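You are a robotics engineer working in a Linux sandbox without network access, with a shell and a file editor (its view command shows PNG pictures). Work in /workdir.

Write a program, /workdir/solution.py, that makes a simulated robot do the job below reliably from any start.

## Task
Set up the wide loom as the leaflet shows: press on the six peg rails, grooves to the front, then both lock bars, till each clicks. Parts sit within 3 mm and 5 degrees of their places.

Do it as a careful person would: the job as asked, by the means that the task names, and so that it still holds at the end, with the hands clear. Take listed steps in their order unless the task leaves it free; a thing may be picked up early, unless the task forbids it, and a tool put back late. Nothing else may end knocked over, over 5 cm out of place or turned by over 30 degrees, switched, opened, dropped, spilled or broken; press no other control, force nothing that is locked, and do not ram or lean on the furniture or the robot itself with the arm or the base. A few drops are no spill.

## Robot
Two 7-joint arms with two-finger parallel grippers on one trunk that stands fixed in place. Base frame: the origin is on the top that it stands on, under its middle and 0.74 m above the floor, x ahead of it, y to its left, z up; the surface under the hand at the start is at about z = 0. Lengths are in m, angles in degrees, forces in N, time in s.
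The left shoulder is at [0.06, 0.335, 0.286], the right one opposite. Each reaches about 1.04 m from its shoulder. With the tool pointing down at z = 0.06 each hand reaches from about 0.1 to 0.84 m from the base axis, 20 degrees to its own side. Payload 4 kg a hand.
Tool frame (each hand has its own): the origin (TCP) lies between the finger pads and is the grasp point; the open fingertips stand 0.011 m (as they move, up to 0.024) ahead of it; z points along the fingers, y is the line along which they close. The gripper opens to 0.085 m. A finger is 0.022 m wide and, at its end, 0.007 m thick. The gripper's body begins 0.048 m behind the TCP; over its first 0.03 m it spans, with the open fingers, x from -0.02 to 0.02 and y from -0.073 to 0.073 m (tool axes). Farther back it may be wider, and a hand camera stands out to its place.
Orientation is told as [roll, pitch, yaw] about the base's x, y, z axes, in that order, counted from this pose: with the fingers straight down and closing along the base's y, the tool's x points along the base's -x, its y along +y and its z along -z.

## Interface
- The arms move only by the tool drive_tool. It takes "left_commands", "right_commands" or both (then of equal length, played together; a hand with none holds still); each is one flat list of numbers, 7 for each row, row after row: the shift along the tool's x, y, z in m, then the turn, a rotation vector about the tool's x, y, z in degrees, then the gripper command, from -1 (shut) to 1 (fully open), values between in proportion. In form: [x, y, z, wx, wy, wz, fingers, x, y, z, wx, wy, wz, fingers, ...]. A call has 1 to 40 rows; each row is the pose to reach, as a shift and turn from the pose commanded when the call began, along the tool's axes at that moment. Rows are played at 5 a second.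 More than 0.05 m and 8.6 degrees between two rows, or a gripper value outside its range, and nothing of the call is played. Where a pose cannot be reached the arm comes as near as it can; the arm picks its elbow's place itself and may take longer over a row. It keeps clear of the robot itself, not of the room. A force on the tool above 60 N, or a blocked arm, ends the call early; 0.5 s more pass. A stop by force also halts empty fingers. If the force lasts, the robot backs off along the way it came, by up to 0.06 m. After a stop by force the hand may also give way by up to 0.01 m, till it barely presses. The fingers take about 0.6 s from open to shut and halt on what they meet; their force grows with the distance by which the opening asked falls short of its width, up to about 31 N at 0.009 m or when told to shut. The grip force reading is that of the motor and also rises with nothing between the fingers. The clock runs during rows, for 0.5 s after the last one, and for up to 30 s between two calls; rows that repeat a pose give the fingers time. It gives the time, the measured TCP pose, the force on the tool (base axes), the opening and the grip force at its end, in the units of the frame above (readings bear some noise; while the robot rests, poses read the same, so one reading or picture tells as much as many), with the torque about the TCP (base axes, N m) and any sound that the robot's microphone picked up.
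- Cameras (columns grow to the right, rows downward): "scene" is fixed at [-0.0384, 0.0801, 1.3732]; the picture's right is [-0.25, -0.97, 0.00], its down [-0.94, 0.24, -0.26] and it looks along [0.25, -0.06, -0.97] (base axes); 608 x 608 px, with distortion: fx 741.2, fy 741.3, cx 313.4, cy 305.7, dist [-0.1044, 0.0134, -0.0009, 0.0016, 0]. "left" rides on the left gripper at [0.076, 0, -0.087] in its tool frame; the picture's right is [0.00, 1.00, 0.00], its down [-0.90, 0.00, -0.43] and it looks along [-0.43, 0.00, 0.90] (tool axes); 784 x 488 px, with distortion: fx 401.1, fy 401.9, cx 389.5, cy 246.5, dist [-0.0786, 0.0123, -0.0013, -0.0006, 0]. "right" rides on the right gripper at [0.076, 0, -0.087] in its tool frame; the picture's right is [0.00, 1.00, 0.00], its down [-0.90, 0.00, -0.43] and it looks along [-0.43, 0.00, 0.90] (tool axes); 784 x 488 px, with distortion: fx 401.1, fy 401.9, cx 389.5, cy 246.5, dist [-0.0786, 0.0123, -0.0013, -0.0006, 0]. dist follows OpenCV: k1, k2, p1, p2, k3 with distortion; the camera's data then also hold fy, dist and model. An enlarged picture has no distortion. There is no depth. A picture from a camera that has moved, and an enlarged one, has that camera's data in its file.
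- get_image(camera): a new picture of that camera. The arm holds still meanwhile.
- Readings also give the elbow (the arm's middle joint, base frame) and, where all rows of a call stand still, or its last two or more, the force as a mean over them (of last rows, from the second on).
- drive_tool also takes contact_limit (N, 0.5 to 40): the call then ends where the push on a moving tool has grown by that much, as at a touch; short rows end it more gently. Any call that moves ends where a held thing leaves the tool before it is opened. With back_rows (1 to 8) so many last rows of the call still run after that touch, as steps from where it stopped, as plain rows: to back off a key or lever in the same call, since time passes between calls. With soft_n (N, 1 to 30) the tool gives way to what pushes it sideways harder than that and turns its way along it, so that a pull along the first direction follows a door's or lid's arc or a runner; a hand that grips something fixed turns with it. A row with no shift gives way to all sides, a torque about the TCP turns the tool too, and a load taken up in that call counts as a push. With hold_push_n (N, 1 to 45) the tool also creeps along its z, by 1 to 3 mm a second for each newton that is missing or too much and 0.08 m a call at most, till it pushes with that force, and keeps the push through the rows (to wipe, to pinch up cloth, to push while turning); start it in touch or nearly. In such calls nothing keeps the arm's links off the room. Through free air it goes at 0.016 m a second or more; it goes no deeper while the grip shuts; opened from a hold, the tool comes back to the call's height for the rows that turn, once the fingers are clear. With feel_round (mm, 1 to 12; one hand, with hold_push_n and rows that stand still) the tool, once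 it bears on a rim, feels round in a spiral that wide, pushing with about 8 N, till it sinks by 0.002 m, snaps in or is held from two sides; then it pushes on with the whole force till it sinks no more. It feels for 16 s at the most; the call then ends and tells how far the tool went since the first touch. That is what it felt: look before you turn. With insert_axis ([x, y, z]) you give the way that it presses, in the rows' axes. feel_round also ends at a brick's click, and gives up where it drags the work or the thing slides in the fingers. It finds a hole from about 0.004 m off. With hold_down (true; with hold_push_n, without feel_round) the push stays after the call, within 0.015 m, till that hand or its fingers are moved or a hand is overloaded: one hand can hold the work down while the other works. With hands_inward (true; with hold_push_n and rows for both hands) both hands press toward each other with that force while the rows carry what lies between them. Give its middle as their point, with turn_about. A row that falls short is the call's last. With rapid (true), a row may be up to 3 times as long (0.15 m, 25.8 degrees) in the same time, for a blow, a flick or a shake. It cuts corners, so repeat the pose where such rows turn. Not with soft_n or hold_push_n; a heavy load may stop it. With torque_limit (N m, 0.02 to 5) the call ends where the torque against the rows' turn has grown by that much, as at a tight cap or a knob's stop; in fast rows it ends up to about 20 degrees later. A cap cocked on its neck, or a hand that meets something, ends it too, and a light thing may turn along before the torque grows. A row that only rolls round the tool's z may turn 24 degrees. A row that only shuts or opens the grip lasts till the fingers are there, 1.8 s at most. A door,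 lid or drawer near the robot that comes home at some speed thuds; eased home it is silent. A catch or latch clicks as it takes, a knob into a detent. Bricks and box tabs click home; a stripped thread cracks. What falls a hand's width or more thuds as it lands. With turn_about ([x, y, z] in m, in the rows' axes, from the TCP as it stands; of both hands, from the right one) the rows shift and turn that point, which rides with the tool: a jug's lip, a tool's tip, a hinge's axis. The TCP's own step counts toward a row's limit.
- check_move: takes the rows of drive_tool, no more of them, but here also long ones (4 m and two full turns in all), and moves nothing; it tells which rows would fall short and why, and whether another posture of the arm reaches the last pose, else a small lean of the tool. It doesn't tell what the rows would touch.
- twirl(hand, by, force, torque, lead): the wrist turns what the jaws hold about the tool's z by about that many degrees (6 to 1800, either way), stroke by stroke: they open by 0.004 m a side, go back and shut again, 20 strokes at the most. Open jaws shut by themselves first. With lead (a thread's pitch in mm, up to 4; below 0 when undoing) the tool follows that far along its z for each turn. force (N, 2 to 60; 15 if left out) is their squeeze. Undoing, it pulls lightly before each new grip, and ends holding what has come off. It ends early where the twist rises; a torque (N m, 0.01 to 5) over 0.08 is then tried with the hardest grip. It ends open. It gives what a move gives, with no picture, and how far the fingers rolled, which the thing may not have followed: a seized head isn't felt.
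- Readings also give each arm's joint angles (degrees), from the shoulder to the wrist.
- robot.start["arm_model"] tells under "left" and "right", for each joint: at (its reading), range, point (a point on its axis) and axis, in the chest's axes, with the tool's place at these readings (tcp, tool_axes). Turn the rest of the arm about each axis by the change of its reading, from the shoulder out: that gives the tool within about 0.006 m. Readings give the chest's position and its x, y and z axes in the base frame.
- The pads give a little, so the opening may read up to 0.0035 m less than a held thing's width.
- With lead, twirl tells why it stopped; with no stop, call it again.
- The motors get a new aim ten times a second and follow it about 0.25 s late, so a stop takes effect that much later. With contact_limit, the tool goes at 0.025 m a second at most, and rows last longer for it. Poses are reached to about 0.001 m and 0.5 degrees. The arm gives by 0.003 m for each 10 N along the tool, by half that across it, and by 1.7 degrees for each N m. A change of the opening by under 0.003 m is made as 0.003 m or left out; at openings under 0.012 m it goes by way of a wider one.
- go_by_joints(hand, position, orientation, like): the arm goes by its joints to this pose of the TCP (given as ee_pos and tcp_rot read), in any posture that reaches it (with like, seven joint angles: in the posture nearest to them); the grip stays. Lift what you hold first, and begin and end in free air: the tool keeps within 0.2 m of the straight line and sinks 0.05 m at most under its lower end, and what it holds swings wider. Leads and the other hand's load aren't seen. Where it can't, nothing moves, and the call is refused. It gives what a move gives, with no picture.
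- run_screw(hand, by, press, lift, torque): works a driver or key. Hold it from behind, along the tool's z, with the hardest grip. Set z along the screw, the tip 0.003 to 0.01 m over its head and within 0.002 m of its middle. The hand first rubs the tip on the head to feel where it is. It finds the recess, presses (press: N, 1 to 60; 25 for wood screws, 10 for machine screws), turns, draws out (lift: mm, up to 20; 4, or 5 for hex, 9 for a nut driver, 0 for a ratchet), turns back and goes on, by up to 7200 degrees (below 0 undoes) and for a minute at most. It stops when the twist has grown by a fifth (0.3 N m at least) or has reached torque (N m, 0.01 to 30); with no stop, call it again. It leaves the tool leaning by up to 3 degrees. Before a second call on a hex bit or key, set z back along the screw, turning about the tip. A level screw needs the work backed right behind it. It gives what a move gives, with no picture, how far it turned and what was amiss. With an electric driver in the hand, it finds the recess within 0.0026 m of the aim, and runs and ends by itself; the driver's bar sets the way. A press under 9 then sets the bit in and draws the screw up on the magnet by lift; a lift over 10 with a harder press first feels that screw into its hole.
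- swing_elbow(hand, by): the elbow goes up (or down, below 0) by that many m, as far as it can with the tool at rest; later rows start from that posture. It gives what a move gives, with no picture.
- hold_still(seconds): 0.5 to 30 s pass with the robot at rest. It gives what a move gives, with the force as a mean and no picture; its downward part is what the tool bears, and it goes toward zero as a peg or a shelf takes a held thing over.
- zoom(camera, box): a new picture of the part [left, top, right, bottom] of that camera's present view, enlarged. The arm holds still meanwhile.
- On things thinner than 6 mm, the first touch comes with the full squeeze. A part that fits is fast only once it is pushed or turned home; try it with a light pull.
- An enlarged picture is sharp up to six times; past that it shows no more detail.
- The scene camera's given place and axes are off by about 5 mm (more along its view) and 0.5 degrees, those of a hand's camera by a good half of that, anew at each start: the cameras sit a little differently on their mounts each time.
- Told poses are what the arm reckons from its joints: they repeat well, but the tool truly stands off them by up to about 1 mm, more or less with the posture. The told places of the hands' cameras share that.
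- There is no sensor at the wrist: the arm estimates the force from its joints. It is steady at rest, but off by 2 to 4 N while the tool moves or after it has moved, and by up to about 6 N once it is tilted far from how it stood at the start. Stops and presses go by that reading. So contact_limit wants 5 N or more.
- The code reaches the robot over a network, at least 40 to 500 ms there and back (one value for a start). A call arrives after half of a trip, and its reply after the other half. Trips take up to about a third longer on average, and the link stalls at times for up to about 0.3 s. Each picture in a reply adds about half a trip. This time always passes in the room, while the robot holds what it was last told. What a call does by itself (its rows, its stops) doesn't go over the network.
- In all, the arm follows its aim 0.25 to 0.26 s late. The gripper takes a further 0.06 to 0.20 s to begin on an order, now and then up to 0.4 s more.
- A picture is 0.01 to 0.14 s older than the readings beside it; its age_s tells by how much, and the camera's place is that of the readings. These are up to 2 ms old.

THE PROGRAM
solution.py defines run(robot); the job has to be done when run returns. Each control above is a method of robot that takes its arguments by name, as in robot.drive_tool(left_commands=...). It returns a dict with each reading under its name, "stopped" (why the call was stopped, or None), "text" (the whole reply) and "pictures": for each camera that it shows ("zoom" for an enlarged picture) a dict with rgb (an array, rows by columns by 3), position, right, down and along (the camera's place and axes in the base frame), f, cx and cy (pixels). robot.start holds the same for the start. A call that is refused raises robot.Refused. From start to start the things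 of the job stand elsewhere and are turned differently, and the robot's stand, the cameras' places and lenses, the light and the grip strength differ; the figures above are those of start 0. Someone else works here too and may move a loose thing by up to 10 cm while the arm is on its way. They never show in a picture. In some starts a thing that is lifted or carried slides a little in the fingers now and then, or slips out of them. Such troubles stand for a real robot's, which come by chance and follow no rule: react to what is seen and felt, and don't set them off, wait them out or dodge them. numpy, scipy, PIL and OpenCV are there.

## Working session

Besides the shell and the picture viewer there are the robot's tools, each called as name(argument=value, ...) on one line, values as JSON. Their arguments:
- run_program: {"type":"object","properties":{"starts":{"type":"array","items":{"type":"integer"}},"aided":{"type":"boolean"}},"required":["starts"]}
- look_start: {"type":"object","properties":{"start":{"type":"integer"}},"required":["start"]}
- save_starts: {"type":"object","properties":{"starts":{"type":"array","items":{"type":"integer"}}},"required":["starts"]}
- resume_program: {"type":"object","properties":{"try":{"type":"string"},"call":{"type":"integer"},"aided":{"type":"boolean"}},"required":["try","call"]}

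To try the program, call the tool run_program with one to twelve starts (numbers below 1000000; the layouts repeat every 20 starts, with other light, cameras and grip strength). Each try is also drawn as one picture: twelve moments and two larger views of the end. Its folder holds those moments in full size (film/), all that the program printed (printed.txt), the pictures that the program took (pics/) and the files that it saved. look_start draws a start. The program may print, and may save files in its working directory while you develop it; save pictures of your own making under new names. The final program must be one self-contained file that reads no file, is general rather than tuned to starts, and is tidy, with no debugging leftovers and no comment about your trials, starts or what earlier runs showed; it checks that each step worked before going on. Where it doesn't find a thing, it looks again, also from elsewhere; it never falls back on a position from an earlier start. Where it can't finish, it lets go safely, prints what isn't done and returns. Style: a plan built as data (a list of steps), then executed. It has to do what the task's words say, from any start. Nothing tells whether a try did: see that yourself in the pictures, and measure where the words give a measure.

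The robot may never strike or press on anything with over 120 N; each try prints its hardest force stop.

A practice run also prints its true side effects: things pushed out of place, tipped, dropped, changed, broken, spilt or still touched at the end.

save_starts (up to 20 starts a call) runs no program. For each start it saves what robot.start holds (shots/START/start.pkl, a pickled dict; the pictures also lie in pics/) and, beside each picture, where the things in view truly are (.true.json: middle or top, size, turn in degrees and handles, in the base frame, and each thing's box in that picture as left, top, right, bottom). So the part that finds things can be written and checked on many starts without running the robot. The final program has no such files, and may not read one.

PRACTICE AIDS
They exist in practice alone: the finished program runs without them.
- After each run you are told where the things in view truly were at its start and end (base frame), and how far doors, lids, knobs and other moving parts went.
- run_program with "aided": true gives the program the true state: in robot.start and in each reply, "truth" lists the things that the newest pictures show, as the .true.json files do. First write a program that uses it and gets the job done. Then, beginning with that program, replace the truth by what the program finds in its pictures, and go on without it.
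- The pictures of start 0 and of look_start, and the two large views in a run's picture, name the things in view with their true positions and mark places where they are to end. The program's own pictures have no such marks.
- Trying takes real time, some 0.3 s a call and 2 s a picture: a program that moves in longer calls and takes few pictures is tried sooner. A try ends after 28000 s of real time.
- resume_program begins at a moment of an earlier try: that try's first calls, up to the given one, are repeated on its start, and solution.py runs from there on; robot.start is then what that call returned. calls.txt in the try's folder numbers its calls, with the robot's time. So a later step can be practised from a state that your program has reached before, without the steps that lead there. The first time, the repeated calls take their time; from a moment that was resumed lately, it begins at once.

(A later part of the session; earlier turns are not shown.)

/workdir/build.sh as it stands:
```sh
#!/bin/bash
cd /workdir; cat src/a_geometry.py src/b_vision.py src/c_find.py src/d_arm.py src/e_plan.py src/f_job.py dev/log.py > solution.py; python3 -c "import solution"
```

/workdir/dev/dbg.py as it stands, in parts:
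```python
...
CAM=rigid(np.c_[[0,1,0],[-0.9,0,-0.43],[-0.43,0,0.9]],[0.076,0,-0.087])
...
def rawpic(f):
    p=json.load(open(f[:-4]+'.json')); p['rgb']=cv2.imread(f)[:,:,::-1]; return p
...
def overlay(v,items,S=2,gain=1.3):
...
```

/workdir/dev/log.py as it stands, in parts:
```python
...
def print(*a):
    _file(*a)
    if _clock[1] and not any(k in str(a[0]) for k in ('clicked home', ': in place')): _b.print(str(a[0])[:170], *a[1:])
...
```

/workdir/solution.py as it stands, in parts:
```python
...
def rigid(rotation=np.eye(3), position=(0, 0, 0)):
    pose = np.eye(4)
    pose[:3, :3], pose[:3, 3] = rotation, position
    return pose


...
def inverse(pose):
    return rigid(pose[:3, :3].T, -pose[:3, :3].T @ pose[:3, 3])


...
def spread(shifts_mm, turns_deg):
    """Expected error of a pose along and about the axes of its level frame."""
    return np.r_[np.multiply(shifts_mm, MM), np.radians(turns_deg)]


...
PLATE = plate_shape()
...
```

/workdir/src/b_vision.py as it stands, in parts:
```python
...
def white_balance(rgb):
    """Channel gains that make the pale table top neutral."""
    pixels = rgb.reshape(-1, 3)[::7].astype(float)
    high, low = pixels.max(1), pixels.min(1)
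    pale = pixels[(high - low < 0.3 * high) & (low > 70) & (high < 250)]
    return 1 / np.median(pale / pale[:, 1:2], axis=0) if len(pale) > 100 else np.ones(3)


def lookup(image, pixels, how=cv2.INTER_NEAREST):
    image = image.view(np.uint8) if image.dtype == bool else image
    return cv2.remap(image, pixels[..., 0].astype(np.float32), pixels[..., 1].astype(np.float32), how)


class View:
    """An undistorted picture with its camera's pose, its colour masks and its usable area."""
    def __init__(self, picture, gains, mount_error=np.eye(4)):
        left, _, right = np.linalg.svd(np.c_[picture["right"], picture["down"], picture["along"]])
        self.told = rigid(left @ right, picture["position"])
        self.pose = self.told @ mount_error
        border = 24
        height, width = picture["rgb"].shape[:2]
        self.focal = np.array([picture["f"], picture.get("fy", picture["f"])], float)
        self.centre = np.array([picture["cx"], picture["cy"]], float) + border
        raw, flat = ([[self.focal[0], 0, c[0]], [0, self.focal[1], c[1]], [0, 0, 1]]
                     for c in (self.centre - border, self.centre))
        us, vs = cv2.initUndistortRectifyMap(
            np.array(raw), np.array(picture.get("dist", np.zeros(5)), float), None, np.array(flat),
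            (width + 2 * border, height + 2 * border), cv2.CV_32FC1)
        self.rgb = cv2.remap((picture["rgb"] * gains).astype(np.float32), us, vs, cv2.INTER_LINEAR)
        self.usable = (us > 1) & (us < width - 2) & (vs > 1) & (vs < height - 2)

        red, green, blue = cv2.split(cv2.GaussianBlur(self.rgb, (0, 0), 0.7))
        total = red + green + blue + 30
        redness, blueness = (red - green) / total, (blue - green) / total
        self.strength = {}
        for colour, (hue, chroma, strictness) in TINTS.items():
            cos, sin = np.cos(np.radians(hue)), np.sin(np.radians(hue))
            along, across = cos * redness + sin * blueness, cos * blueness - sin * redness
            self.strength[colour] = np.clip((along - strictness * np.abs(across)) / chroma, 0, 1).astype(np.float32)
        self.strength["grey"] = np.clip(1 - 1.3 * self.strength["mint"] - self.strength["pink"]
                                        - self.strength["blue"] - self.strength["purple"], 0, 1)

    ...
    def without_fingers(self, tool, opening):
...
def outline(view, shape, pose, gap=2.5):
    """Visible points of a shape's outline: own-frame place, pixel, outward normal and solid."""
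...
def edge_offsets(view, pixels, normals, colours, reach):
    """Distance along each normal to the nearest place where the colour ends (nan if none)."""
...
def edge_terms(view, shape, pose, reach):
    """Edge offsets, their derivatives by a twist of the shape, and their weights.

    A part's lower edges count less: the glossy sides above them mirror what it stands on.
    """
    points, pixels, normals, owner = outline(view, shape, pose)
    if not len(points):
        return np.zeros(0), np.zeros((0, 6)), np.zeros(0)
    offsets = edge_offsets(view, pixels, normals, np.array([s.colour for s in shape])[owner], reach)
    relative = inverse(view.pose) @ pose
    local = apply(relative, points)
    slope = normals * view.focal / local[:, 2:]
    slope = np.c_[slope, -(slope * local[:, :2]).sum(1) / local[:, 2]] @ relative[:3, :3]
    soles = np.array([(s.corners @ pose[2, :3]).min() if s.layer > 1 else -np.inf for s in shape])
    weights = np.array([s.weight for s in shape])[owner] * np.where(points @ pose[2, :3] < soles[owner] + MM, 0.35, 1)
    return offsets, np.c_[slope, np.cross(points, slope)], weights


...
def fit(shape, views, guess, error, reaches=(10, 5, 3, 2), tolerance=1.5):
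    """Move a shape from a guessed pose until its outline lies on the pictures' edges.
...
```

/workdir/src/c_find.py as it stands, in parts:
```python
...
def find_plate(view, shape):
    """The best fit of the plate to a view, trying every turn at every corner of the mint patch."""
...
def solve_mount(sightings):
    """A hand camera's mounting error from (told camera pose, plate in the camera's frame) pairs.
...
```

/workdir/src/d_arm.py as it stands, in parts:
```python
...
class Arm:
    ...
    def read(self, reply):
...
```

View /workdir/runs/025_start126/film.png

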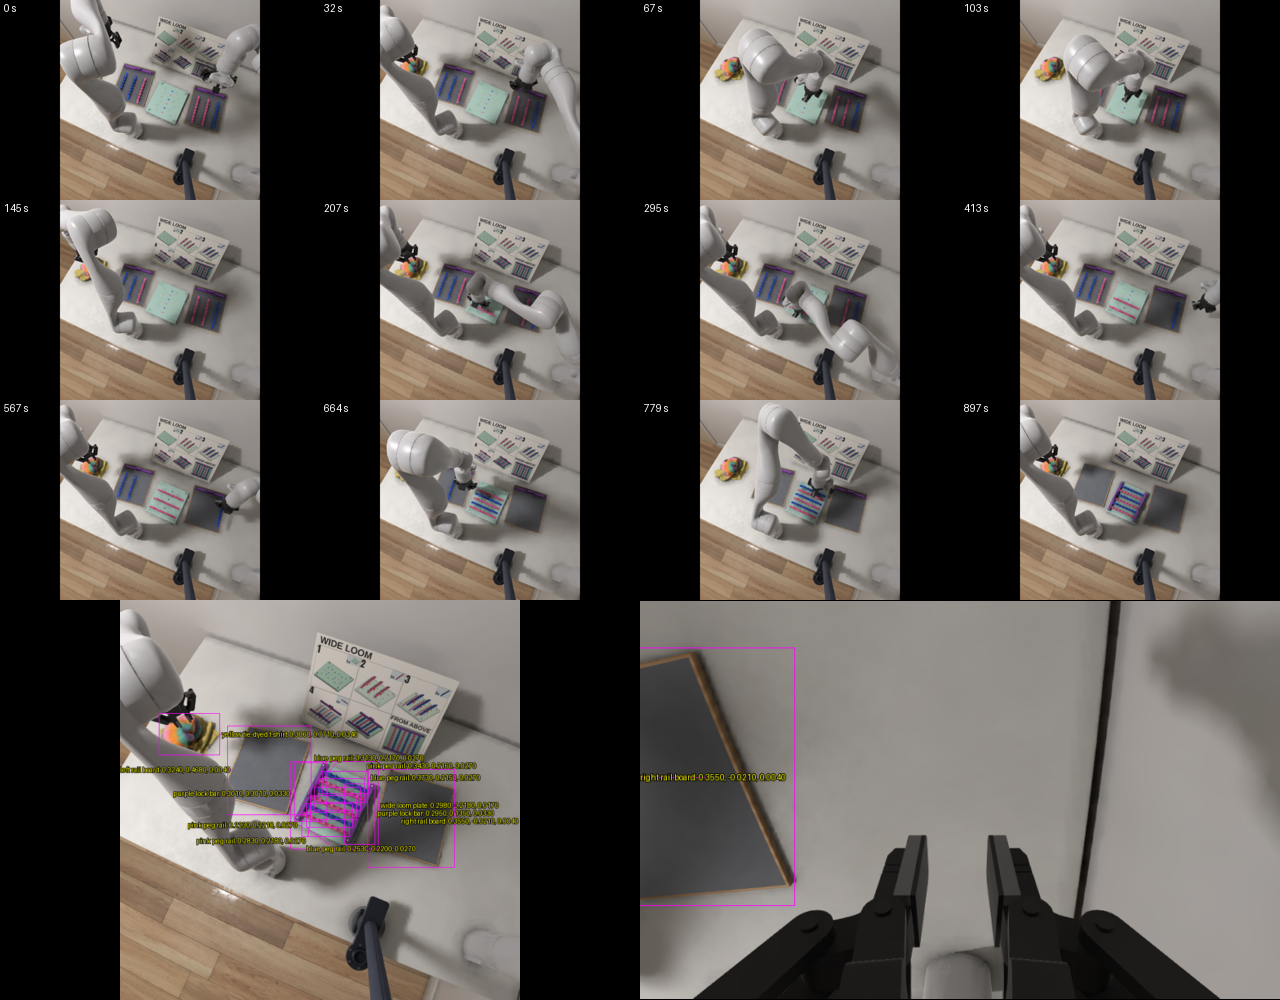

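```bash
cd /workdir && ls runs/025_start126 && ls runs/025_start126/pics | head -60 | tr '\n' ' ' && sed -n 1,90p runs/025_start126/calls.txt | cut -c1-130; cat dev/pics.py; cat dev/plan.py
```

```text
calls.txt
film
film.png
pics
printed.txt
solution.py
000_left.json 000_left.png 000_right.json 000_right.png 000_scene.json 000_scene.png 001_scene.json 001_scene.png 006_right.json 006_right.png 010_right.json 010_right.png 013_right.json 013_right.png 015_right.json 015_right.png 018_right.json 018_right.png 022_right.json 022_right.png 024_right.json 024_right.png 031_left.json 031_left.png 033_left.json 033_left.png 034_scene.json 034_scene.png 036_left.json 036_left.png 040_left.json 040_left.png 043_left.json 043_left.png 045_left.json 045_left.png 048_left.json 048_left.png 050_left.json 050_left.png 054_left.json 054_left.png 057_left.json 057_left.png 059_left.json 059_left.png 062_left.json 062_left.png 064_left.json 064_left.png 068_left.json 068_left.png 071_left.json 071_left.png 073_left.json 073_left.png 076_left.json 076_left.png 078_left.json 078_left.png 1 0.1 s get_image
2 4.0 s drive_tool
3 5.4 s drive_tool
4 8.8 s drive_tool
5 8.9 s get_image
6 13.7 s drive_tool
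7 16.9 s drive_tool
8 17.0 s get_image
9 20.0 s drive_tool
10 20.1 s get_image
11 23.1 s drive_tool
12 23.2 s get_image
13 26.1 s drive_tool
14 26.2 s get_image
15 30.0 s drive_tool
16 31.8 s drive_tool
17 31.9 s get_image
18 34.9 s drive_tool
19 35.0 s get_image
20 37.7 s drive_tool
21 41.0 s go_by_joints
22 42.0 s drive_tool
23 45.7 s drive_tool
24 45.8 s get_image
25 47.3 s drive_tool
26 47.4 s get_image
27 47.7 s get_image
28 49.2 s drive_tool
29 49.3 s get_image
30 53.0 s drive_tool
31 56.3 s drive_tool
32 56.4 s get_image
33 59.7 s drive_tool
34 59.8 s get_image
35 63.3 s drive_tool
36 63.4 s get_image
37 66.8 s drive_tool
38 66.9 s get_image
39 68.5 s drive_tool
40 68.6 s get_image
41 72.9 s drive_tool
42 76.1 s drive_tool
43 76.2 s get_image
44 79.1 s drive_tool
45 79.2 s get_image
46 82.2 s drive_tool
47 82.3 s get_image
48 85.2 s drive_tool
49 85.3 s get_image
50 87.0 s drive_tool
51 87.1 s get_image
52 90.9 s drive_tool
53 94.1 s drive_tool
54 94.2 s get_image
55 97.2 s drive_tool
56 97.3 s get_image
57 100.2 s drive_tool
58 100.3 s get_image
59 103.3 s drive_tool
60 103.4 s get_image
61 105.0 s drive_tool
62 105.0 s get_image
63 108.8 s drive_tool
64 112.1 s drive_tool
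65 112.2 s get_image
66 115.2 s drive_tool
67 115.3 s get_image
68 118.2 s drive_tool
69 118.3 s get_image
70 121.3 s drive_tool
71 121.4 s get_image
72 124.1 s drive_tool
73 124.2 s get_image
74 126.8 s drive_tool
75 127.0 s get_image
76 128.9 s drive_tool
77 132.5 s drive_tool
78 133.6 s drive_tool
79 133.7 s get_image
80 136.3 s drive_tool
81 136.4 s get_image
82 138.4 s drive_tool
83 142.0 s drive_tool
84 145.0 s drive_tool
85 147.6 s go_by_joints
86 148.6 s drive_tool
87 152.1 s drive_tool
88 152.2 s get_image
89 153.5 s drive_tool
90 155.5 s drive_tool
"""pics.py run name,name,... [cols] [scale]: contact sheet of pictures by number"""
import sys,glob,cv2,numpy as np
run=sys.argv[1]; cols=int(sys.argv[3]) if len(sys.argv)>3 else 3; sc=float(sys.argv[4]) if len(sys.argv)>4 else 0.6
ims=[]
for n in sys.argv[2].split(','):
    f=(glob.glob(f'runs/{run}/pics/{n}*.png')+glob.glob(f'runs/{run}/film/{n[1:]}*.png'))[0]
    im=cv2.imread(f); s=min(784*sc/im.shape[1],488*sc/im.shape[0]); im=cv2.resize(im,None,fx=s,fy=s,interpolation=cv2.INTER_AREA)
    o=np.zeros((int(488*sc)+1,int(784*sc)+1,3),np.uint8); o[:im.shape[0],:im.shape[1]]=im
    cv2.putText(o,f.split('/')[-1][:-4],(4,16),0,.5,(0,255,255)); ims.append(o)
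while len(ims)%cols: ims.append(ims[0]*0)
cv2.imwrite('v/a.png',np.vstack([np.hstack(ims[k:k+cols]) for k in range(0,len(ims),cols)]))
"""Offline: kinematic stand-in for the robot; plays every transfer from the true layout."""
from dbg import *
import pickle, time, solution
solution._quiet = True
class Fake:
    class Refused(Exception): pass
    def __init__(s, st):
        s.start = S = pickle.load(open(f'shots/{st}/start.pkl','rb'))
        chest = rigid(np.array(S['chest axes'],float).T, S['chest position'])
        s.ch = {n: Chain(S['arm_model'][n], chest) for n in ('left','right')}
        s.q = {n: np.array(S[n+'_joint angles'],float) for n in s.ch}
        s.ey = s.lf = s.sh = 9; s.shirt = 9; s.nj = 0; s.njl = 0; s.short = 0; s.calls=0
    def reply(s):
        r = dict(clock=0, text='', stopped=None)
        for n,c in s.ch.items():
            p,j,_ = c.forward(s.q[n])
            r.update({n+'_ee_pos':p[:3,3], n+'_tcp_rot':Rotation.from_matrix((p@FINGERS_DOWN)[:3,:3]).as_euler('xyz',degrees=True), n+'_joint angles':s.q[n].copy(), n+'_ft_force':[0,0,0], n+'_gripper_width':0.012, n+'_elbow':j[3]})
        return r
    def drive_tool(s, **k):
        s.calls+=1
        n = 'left' if 'left_commands' in k else 'right'; c = s.ch[n]
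        rows = np.reshape(k[n+'_commands'],(-1,7)); p0 = c.forward(s.q[n])[0]
        assert len(rows) <= 40
        last = np.eye(4)
        for r in rows:
            t = from_twist(np.r_[r[:3], np.radians(r[3:6])]); d = to_twist(inverse(last)@t); last = t
            assert np.linalg.norm(d[:3]) < .05 and np.degrees(np.linalg.norm(d[3:])) < 8.6, d
            for _ in range(5):
                q = s.q[n] + c.correction(s.q[n], p0@t); s.q[n] = np.clip(q, *c.limits.T)
            s.short += np.abs(q-s.q[n]).max() > .1
            T, jp, _ = c.forward(s.q[n]); a = next(a for a in s.job.arms if a.name == n)
            pts = np.vstack([apply(T, hand_points(.05))] + ([apply(T, a.load.points)] if a.load else []))
            links = np.vstack([np.linspace(jp[1], jp[3], 8), np.linspace(jp[3], jp[5], 8)])
            for P_, r_ in ((pts, 0), (links, .05)):
                l = apply(s.leaf, P_); zz = np.clip(l[:,2] * .653 + (l[:,1] + .0965) * .476, 0, .265)
                d = np.linalg.norm(np.c_[np.maximum(abs(l[:,0]) - .21, 0), l[:,1] + .0965 - .728 * zz, l[:,2] - zz], axis=1) - r_
                s.lf = min(s.lf, d.min())
                d = np.linalg.norm(np.c_[P_[:,0] - .306, P_[:,1] - s.shirt, P_[:,2] - .02], axis=1) - .1 - r_
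                s.sh = min(s.sh, d.min())
            if n == 'right': s.ey = min(s.ey, *c.forward(s.q[n])[1][[3,5],1])
        return s.reply()
    def go_by_joints(s, hand, position, orientation, like):
        s.nj += 1; s.njl += any(a.load is not None for a in s.job.arms); s.q[hand] = np.array(like); return s.reply()
def setup(st):
    rob = Fake(st); job = rob.job = Job(rob)
    for a in job.arms: a.read(rob.reply()); a.look = lambda: None
    T = json.load(open(f'shots/{st}/pics/000_scene.true.json'))['things']
    for t in T:
        if 'shirt' in t['name']: rob.shirt = t['centre'][1]
        if 'size' not in t: continue
        fr = shift(*t['centre'][:2]) @ turn('z', t['yaw'])
        if 'leaflet' in t['name']: rob.leaf = inverse(fr)
        if 'plate' in t['name']: job.plate = shift(z=PLATE_TOP) @ fr
        elif 'board' in t['name']: job.boards.append(shift(z=.008) @ fr)
        elif 'bar' in t['name']: job.loose.append(Part('purple', shift(z=.008) @ fr @ turn('z', 90)))
        elif 'rail' in t['name']:
            job.loose.append(Part(t['name'][:4], shift(z=.008) @ fr @ (shift(-SIDE*.0115, 0, .006) @ turn('y', SIDE*90) if t['tilt'] else np.eye(4))))
    job.missing = lambda c: 0
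    job.count_parts()
    return rob, job
if __name__ == '__main__':
  for st in map(int, sys.argv[1:]) if sys.argv[1:] else range(20):
    for SIDE in (1,-1):
        rob, job = setup(st); out = []; t0 = time.time()
        if SIDE < 0 and all(p.side == 0 for p in job.loose): continue
        try:
          for seat in RAIL_SEATS + BAR_SEATS:
            if not any(p.colour == seat.colour for p in job.loose): out.append('-'); job.seated.append(seat); continue
            part = job.choose_part(seat)
            for aside in (.11, -.11): job.look_at(part.pose[:3,3], .118, (heading(part.pose[:3,1]), heading(part.pose[:3,1]) + 180), aside)
            for _ in range(3 * bool(part.side)):
                goals = job.free_spots(part, np.sign(part.side) * (90 - STAND_UP_SWING))
                tr = best_transfer(job.arms, part.pose, lengthwise_grips(part), goals, job.obstacles(part), 8)
                if tr is None:
                    job.pick = lambda p, t: (job.use(t.arm), t.arm.settle_at(shift(z=.06) @ p.pose @ t.grip.pose), t.arm.slide(p.pose @ t.grip.pose), setattr(t.arm, 'load', Part(p.colour, inverse(t.grip.pose))), t.arm.rise_to(.13), setattr(p, 'pose', t.goal), out.append('SHIFT(%s %.1f %s)' % (t.arm.name[0], t.cost, F(t.goal))))
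                    job.shift_part(part, seat); continue
                arm = tr.arm; job.use(arm); arm.settle_at(shift(z=.06) @ part.pose @ tr.grip.pose); arm.slide(part.pose @ tr.grip.pose)
                arm.load = Part(part.colour, inverse(tr.grip.pose)); arm.rise_to(.127); job.put_down(arm, tr.goal); qq = arm.angles; job.look_at(tr.goal[:3,3], .18)
                out.append('UP(%s %.1f %s->%s q%s)' % (arm.name[0], tr.cost, F(part.pose), F(tr.goal), qq.round().astype(int).tolist()))
                part.pose = levelled(tr.goal); part.pose[2,3] = .008; break
            tr = job.plan_seating(part, seat)
            if tr is None: out.append('NONE'); job.loose.remove(part); job.seated.append(seat); continue
            arm = tr.arm; job.use(arm); arm.settle_at(shift(z=.06) @ part.pose @ tr.grip.pose); arm.slide(part.pose @ tr.grip.pose)
            arm.load = Part(part.colour, inverse(tr.grip.pose)); arm.rise_to(.13)
            arm.move(shift(z=CARRY_HEIGHT - tr.goal[2, 3]) @ tr.goal @ tr.grip.pose); arm.lower(tr.goal @ tr.grip.pose); job.release(arm, .006)
            job.loose.remove(part); job.seated.append(seat); out.append('%s%.1f' % (arm.name[0], tr.cost))
          job.clear_hands()
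        except Trouble as e: out.append('TROUBLE %s' % e)
        sys.stdout.write('%d leaf %.3f shirt %.2f right %.2f ey %.2f joints %d/%d short %d t%.0f %s\n' % (st, rob.lf, rob.sh, job.room.right, rob.ey, rob.nj, rob.njl, rob.short, time.time()-t0, ' '.join(out)))
```

```bash
cd /workdir && python3 dev/pics.py 025_start126 010,013,015,018,031,033,036,040,043,045,048,050,054,057,059,062,064,068,071,073,076,078 4 0.42; cat dev/dbg.py; cat runs/025_start126/pics/040_left.json | tr -d ' \n'
```

```text
import sys,json,glob; sys.path.insert(0,'.')
import os; exec("from %s import *; from %s import _f as F"%((os.environ.get("SOL","solution"),)*2))
CAM=rigid(np.c_[[0,1,0],[-0.9,0,-0.43],[-0.43,0,0.9]],[0.076,0,-0.087])
def pics(run): return sorted(glob.glob(f'runs/{run}*/pics/*.png'))
def rawpic(f):
    p=json.load(open(f[:-4]+'.json')); p['rgb']=cv2.imread(f)[:,:,::-1]; return p
def load(f,err=np.eye(4),opening=None):
    name=f[:-4].split('_')[-1]
    import os
    p0=rawpic(os.path.dirname(f)+f'/000_{name}.png')
    v=View(rawpic(f),white_balance(p0['rgb']),err)
    u,_,w=np.linalg.svd(CAM[:3,:3]); c=rigid(u@w,CAM[:3,3])
    v.tool=v.told@inverse(c)
    if opening is not None: v=v.without_fingers(v.tool,opening)
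    return v
def P(x,y,z,yaw=0,p=0,r=0): return rigid(Rotation.from_euler('ZXY',[yaw,p,r],degrees=True).as_matrix(),np.array([x,y,z])*MM)
def overlay(v,items,S=2,gain=1.3):
    im=np.clip(v.rgb*gain,0,255).astype(np.uint8)[:,:,::-1].copy(); im[~v.usable]//=2
    im=cv2.resize(im,None,fx=S,fy=S,interpolation=cv2.INTER_CUBIC)
    for shape,pose in items:
        pts,px,n,own=outline(v,shape,pose)
        off=edge_offsets(v,px,n,np.array([s.colour for s in shape])[own],3) if len(px) else []
        for p,o in zip(px,off):
            c=(0,255,0) if abs(o)<1.5 else (0,255,255) if np.isfinite(o) else (0,0,255)
            cv2.circle(im,tuple(np.round((p+.5)*S-.5).astype(int).tolist()),1,c,-1)
    return im
def maskim(v):
    im=np.zeros(v.rgb.shape,np.uint8)
    for k,c in dict(grey=(90,90,90),mint=(150,220,150),pink=(180,100,255),blue=(255,80,0),purple=(200,0,160)).items(): im[v.mask(k)]=c
    return im
{"position":[0.2603,0.1619,0.2546],"right":[-0.758,0.6305,0.1675],"down":[0.64,0.6692,0.3776],"along":[0.1259,0.3935,-0.9107],"f":401.1,"cx":389.5,"cy":246.5,"fy":401.9,"dist":[-0.0786,0.0123,-0.0013,-0.0006,0],"model":"radial","age_s":0.046}
```

View /workdir/v/a.png

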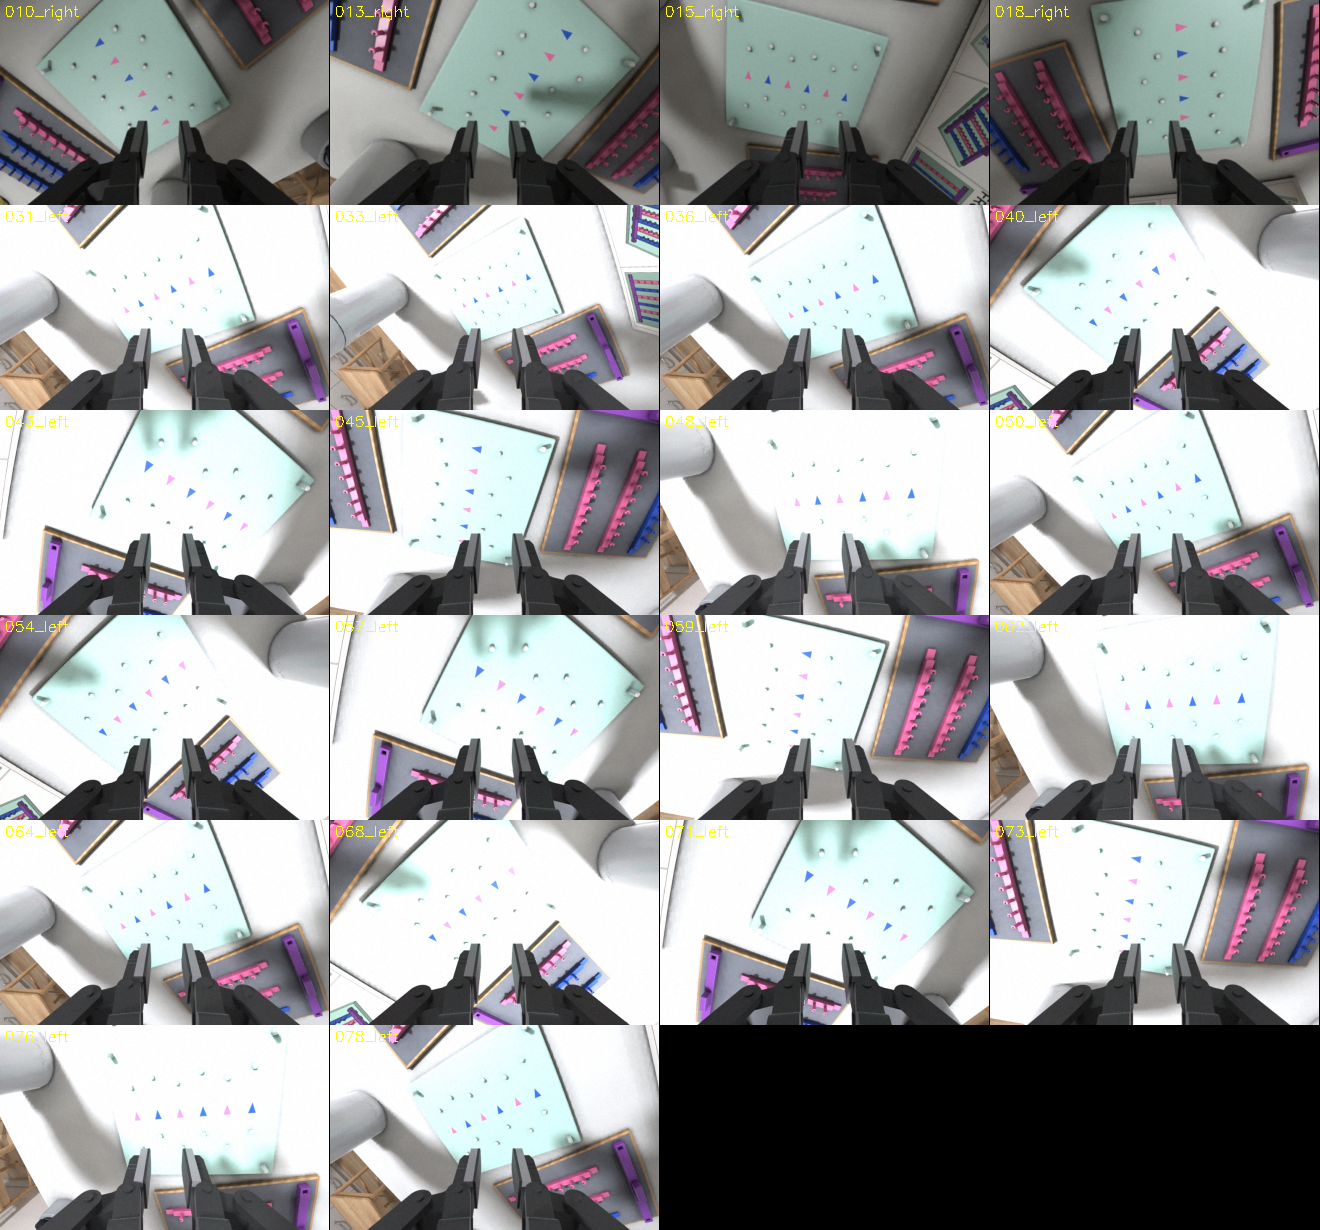

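save_starts(starts=[200,201,202,203,204,205,206,207,208,209,210,211,212,213,214,215,216,217,218,219])

```text
shots/200: start.pkl, pics/000_scene.true.json, pics/000_right.true.json, pics/000_left.true.json
shots/201: start.pkl, pics/000_scene.true.json, pics/000_right.true.json, pics/000_left.true.json
shots/202: start.pkl, pics/000_scene.true.json, pics/000_right.true.json, pics/000_left.true.json
shots/203: start.pkl, pics/000_scene.true.json, pics/000_right.true.json, pics/000_left.true.json
shots/204: start.pkl, pics/000_scene.true.json, pics/000_right.true.json, pics/000_left.true.json
shots/205: start.pkl, pics/000_scene.true.json, pics/000_right.true.json, pics/000_left.true.json
shots/206: start.pkl, pics/000_scene.true.json, pics/000_right.true.json, pics/000_left.true.json
shots/207: start.pkl, pics/000_scene.true.json, pics/000_right.true.json, pics/000_left.true.json
shots/208: start.pkl, pics/000_scene.true.json, pics/000_right.true.json, pics/000_left.true.json
shots/209: start.pkl, pics/000_scene.true.json, pics/000_right.true.json, pics/000_left.true.json
shots/210: start.pkl, pics/000_scene.true.json, pics/000_right.true.json, pics/000_left.true.json
shots/211: start.pkl, pics/000_scene.true.json, pics/000_right.true.json, pics/000_left.true.json
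shots/212: start.pkl, pics/000_scene.true.json, pics/000_right.true.json, pics/000_left.true.json
shots/213: start.pkl, pics/000_scene.true.json, pics/000_right.true.json, pics/000_left.true.json
shots/214: start.pkl, pics/000_scene.true.json, pics/000_right.true.json, pics/000_left.true.json
shots/215: start.pkl, pics/000_scene.true.json, pics/000_right.true.json, pics/000_left.true.json
shots/216: start.pkl, pics/000_scene.true.json, pics/000_right.true.json, pics/000_left.true.json
shots/217: start.pkl, pics/000_scene.true.json, pics/000_right.true.json, pics/000_left.true.json
shots/218: start.pkl, pics/000_scene.true.json, pics/000_right.true.json, pics/000_left.true.json
shots/219: start.pkl, pics/000_scene.true.json, pics/000_right.true.json, pics/000_left.true.json
```

```bash
cd /workdir && cat > dev/expo.py <<'EOF'
import sys,glob,cv2,numpy as np
rows=[]
for d in sorted(glob.glob('shots/*')+['runs/025_start%d'%s for s in (101,103,110,115,117,126)]+glob.glob('runs/02[14]_start[23]?')):
    for n in ('left','right'):
        f=f'{d}/pics/000_{n}.png'
        im=cv2.imread(f)
        if im is None: continue
        g=im[:300].reshape(-1,3).astype(float)
        rows.append((np.mean(g.min(1)>250), np.percentile(g.mean(1),75), np.percentile(g.mean(1),50), d, n))
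rows.sort(key=lambda r:(r[0],r[1]))
print(len(rows))
for r in rows[::-1][:14]: print('%.2f p75 %.0f p50 %.0f %s %s'%r)
rows.sort(key=lambda r:r[1]); print()
for r in rows[:8]: print('%.2f p75 %.0f p50 %.0f %s %s'%r)
EOF
python3 dev/expo.py
```

```text
100
0.28 p75 253 p50 230 runs/025_start126 left
0.26 p75 253 p50 232 shots/5 left
0.14 p75 246 p50 232 shots/207 left
0.08 p75 244 p50 222 shots/8 left
0.06 p75 239 p50 210 shots/0 left
0.02 p75 231 p50 199 shots/6 left
0.01 p75 233 p50 212 runs/025_start101 left
0.00 p75 217 p50 168 shots/207 right
0.00 p75 206 p50 152 shots/10 left
0.00 p75 218 p50 157 shots/200 left
0.00 p75 200 p50 149 shots/218 right
0.00 p75 190 p50 142 shots/211 right
0.00 p75 182 p50 137 shots/8 right
0.00 p75 230 p50 216 shots/211 left

0.00 p75 121 p50 98 shots/10 right
0.00 p75 133 p50 116 shots/3 right
0.00 p75 134 p50 116 shots/204 right
0.00 p75 137 p50 118 shots/214 right
0.00 p75 138 p50 122 shots/209 right
0.00 p75 143 p50 122 runs/021_start32 right
0.00 p75 144 p50 131 shots/19 right
0.00 p75 145 p50 135 runs/021_start20 right
```

```bash
cd /workdir && ./build.sh && cp solution.py dev/sol_v5.py && python3 - <<'EOF'
import sys; sys.path.insert(0,'dev')
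def sub(path, a, b, n=1):
    s = open(path).read(); assert s.count(a) == n, (path, a, s.count(a)); open(path, 'w').write(s.replace(a, b))
B,C,D,P,J = ['src/'+n for n in ('b_vision.py','c_find.py','d_arm.py','e_plan.py','f_job.py')]
sub(B, '''        self.rgb = cv2.remap((picture["rgb"] * gains).astype(np.float32), us, vs, cv2.INTER_LINEAR)
''', '''        white = 255 * gains.min()
        self.rgb = cv2.remap(np.minimum(picture["rgb"] * gains, white).astype(np.float32), us, vs, cv2.INTER_LINEAR)
        self.burnt = cv2.GaussianBlur(self.rgb.min(2), (0, 0), 1) > 0.95 * white
''')
sub(B, '''    A part's lower edges count less: the glossy sides above them mirror what it stands on.
    """
    points, pixels, normals, owner = outline(view, shape, pose)
    if not len(points):
        return np.zeros(0), np.zeros((0, 6)), np.zeros(0)
    offsets = edge_offsets(view, pixels, normals, np.array([s.colour for s in shape])[owner], reach)
''', '''    A part's lower edges count less: the glossy sides above them mirror what it stands on.
    The pale plate's edges and studs are left out where an overexposed picture shows it white.
    """
    points, pixels, normals, owner = outline(view, shape, pose)
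    colours = np.array([s.colour for s in shape])[owner]
    to_mint = (colours == "grey") * 4 - (colours == "mint") * 6
    kept = to_mint == 0
    if len(points):
        kept |= lookup(view.burnt, (pixels + to_mint[:, None] * normals)[None])[0] == 0
    if not kept.any():
        return np.zeros(0), np.zeros((0, 6)), np.zeros(0)
    points, pixels, normals, owner = points[kept], pixels[kept], normals[kept], owner[kept]
    offsets = edge_offsets(view, pixels, normals, colours[kept], reach)
''')
EOF
./build.sh; cat > dev/burn.py <<'EOF'
from dbg import *
import os
G=float(os.environ.get('G',1))
def ld(f):
    name=f[:-4].split('_')[-1]
    def br(p): p['rgb']=np.clip(p['rgb']*G,0,255).astype(np.uint8); return p
    v=View(br(rawpic(f)),white_balance(br(rawpic(os.path.dirname(f)+f'/000_{name}.png'))['rgb']))
    u,_,w=np.linalg.svd(CAM[:3,:3]); c=rigid(u@w,CAM[:3,3])
    return v.without_fingers(v.told@inverse(c),0.024)
if __name__=='__main__':
  plate=P(297.3,218.6,16,-2.0)
  for grp in ('031 033 036 050 064 078','040 043 045 048','054 057 059 062','068 071 073 076'):
    S=[]
    for n in grp.split():
        v=ld(f'runs/025_start126/pics/{n}_left.png')
        r=fit(PLATE,[v],plate,spread([10,10,8],[1,1,2]),(24,12,6,3,2)); g=find_plate(v,PLATE)
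        print(n,F(r),F(r.pose),'| find',g and F(g),g and F(g.pose)); S.append((v.told,inverse(v.pose)@r.pose))
    print([F(x) for x in solve_mount(S)])
EOF
cp dev/sol_v5.py sol_v5.py; SOL=sol_v5 python3 dev/burn.py; echo; python3 dev/burn.py
```

```text
031 [m0.58 q1.06 n526] <301.8 218.3 20.3|y-2.0 p0.2 r-0.2> | find None None
033 [m0.58 q1.04 n420] <301.8 218.6 20.3|y-2.0 p0.3 r-0.1> | find None None
036 [m0.72 q0.74 n537] <301.6 218.6 20.2|y-1.9 p0.2 r-0.2> | find [m0.72 q0.75 n537] <301.6 218.6 20.1|y-2.0 p0.1 r-0.1>
050 [m0.70 q0.78 n529] <301.9 218.3 20.6|y-2.0 p0.2 r-0.2> | find [m0.70 q0.80 n527] <301.9 218.3 20.5|y-2.0 p0.1 r-0.1>
064 [m0.68 q0.83 n526] <301.4 218.4 20.0|y-2.0 p0.2 r-0.2> | find None None
078 [m0.77 q0.63 n526] <301.7 218.3 20.4|y-2.0 p0.3 r-0.2> | find [m0.76 q0.65 n528] <301.7 218.3 20.3|y-2.0 p0.2 r-0.1>
['<1.2 -2.3 4.1|y0.0 p-0.3 r-0.1>', '<301.4 217.5 16.0|y-2.0 p0.0 r0.0>', '0.0003931']
040 [m0.67 q0.87 n536] <298.3 220.4 20.8|y-2.0 p0.2 r-0.1> | find [m0.68 q0.88 n537] <298.3 220.5 20.7|y-2.0 p0.1 r-0.1>
043 [m0.66 q0.89 n605] <297.7 218.4 20.5|y-2.0 p0.1 r0.0> | find None None
045 [m0.63 q0.92 n570] <299.9 217.3 20.4|y-2.0 p0.2 r-0.0> | find [m0.63 q0.93 n570] <299.9 217.3 20.4|y-2.0 p0.1 r-0.0>
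048 [m0.53 q1.18 n622] <301.9 219.0 20.4|y-2.0 p0.0 r-0.2> | find None None
['<-1.7 -1.6 4.2|y0.1 p0.0 r-0.1>', '<299.3 219.5 16.0|y-2.1 p0.0 r0.0>', '0.0006226']
054 [m0.67 q0.88 n538] <297.9 220.4 20.6|y-2.0 p0.2 r-0.0> | find None None
057 [m0.72 q0.73 n602] <297.5 218.4 20.5|y-2.0 p0.1 r0.0> | find [m0.72 q0.73 n602] <297.5 218.4 20.5|y-2.0 p0.1 r0.0>
059 [m0.53 q1.14 n568] <299.8 217.3 20.9|y-2.0 p0.1 r-0.1> | find None None
062 [m0.71 q0.79 n622] <301.9 219.1 20.0|y-2.0 p0.1 r-0.2> | find None None
['<-2.0 -1.7 4.2|y0.0 p0.0 r-0.0>', '<299.1 219.6 16.0|y-2.0 p0.0 r0.0>', '0.0008278']
068 [m0.38 q1.49 n537] <298.1 220.4 20.8|y-2.0 p-0.0 r-0.1> | find None None
071 [m0.73 q0.72 n603] <297.5 218.4 20.6|y-2.0 p0.1 r0.0> | find [m0.73 q0.72 n603] <297.5 218.4 20.6|y-2.0 p0.1 r0.0>
073 [m0.57 q1.09 n568] <299.5 217.2 20.7|y-2.0 p0.1 r-0.1> | find None None
076 [m0.59 q1.03 n627] <301.8 219.0 20.1|y-2.0 p-0.0 r-0.2> | find None None
['<-1.9 -1.8 4.2|y0.1 p0.0 r-0.1>', '<299.1 219.5 16.0|y-2.1 p0.0 r0.0>', '0.0005897']

031 [m0.71 q0.79 n262] <301.8 218.3 20.1|y-2.0 p0.0 r-0.2> | find None None
033 [m0.70 q0.79 n229] <301.7 218.5 20.0|y-2.0 p0.2 r-0.0> | find None None
036 [m0.78 q0.61 n452] <301.6 218.6 20.2|y-1.9 p0.2 r-0.2> | find [m0.78 q0.61 n452] <301.6 218.6 20.1|y-2.0 p0.1 r-0.1>
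050 [m0.78 q0.63 n426] <301.9 218.3 20.6|y-2.0 p0.2 r-0.2> | find None None
064 [m0.76 q0.66 n399] <301.4 218.4 20.0|y-2.0 p0.2 r-0.2> | find None None
078 [m0.81 q0.55 n464] <301.7 218.3 20.4|y-2.0 p0.3 r-0.2> | find [m0.80 q0.56 n465] <301.7 218.3 20.3|y-2.0 p0.1 r-0.1>
['<1.5 -2.4 3.8|y0.0 p-0.2 r-0.1>', '<301.8 217.6 16.0|y-2.0 p0.0 r0.0>', '0.0005665']
040 [m0.78 q0.68 n401] <298.3 220.4 20.8|y-2.0 p0.2 r-0.1> | find None None
043 [m0.73 q0.75 n449] <297.6 218.4 20.4|y-2.0 p0.1 r0.1> | find None None
045 [m0.72 q0.73 n452] <299.9 217.3 20.4|y-2.0 p0.2 r-0.0> | find [m0.71 q0.75 n453] <299.9 217.3 20.4|y-2.0 p0.1 r-0.0>
048 [m0.74 q0.76 n290] <301.9 219.0 20.4|y-2.0 p-0.0 r-0.2> | find None None
['<-1.7 -1.6 4.2|y0.0 p0.0 r-0.1>', '<299.3 219.5 16.0|y-2.1 p0.0 r0.0>', '0.0005959']
054 [m0.78 q0.67 n401] <297.9 220.4 20.6|y-2.0 p0.2 r-0.1> | find None None
057 [m0.76 q0.65 n535] <297.5 218.4 20.5|y-2.0 p0.1 r0.0> | find [m0.77 q0.65 n535] <297.5 218.4 20.5|y-2.0 p0.1 r0.0>
059 [m0.66 q0.90 n275] <299.7 217.3 20.7|y-2.0 p-0.1 r0.0> | find None None
062 [m0.79 q0.62 n460] <301.9 219.1 19.9|y-2.0 p0.0 r-0.2> | find None None
['<-1.9 -1.5 4.1|y-0.0 p0.1 r-0.1>', '<299.1 219.6 16.0|y-2.0 p0.0 r0.0>', '0.0004769']
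068 [m0.50 q1.24 n233] <298.1 220.4 20.7|y-2.0 p-0.0 r-0.1> | find None None
071 [m0.77 q0.64 n532] <297.5 218.4 20.6|y-2.0 p0.1 r0.0> | find None None
073 [m0.69 q0.83 n299] <299.4 217.2 20.5|y-2.0 p-0.0 r0.0> | find None None
076 [m0.74 q0.73 n360] <301.8 219.0 20.1|y-2.0 p-0.1 r-0.2> | find None None
['<-1.8 -1.6 4.1|y0.1 p0.1 r-0.1>', '<299.1 219.5 16.0|y-2.1 p0.0 r0.0>', '0.0003689']
```

```bash
cd /workdir && cat > dev/burn2.py <<'EOF'
from burn import *
plate=P(297.3,218.6,16,-2.0); ims=[]
for n in ('068','059'):
    v=ld(f'runs/025_start126/pics/{n}_left.png')
    r=fit(PLATE,[v],plate,spread([10,10,8],[1,1,2]),(24,12,6,3,2))
    v.rgb[v.burnt]*=0.8
    im=overlay(v,[(PLATE,r.pose)],2,1.0); ims.append(im[40:800,200:1500])
cv2.imwrite('v/a.png',np.vstack(ims))
EOF
python3 dev/burn2.py
```

```text
(no output)
```

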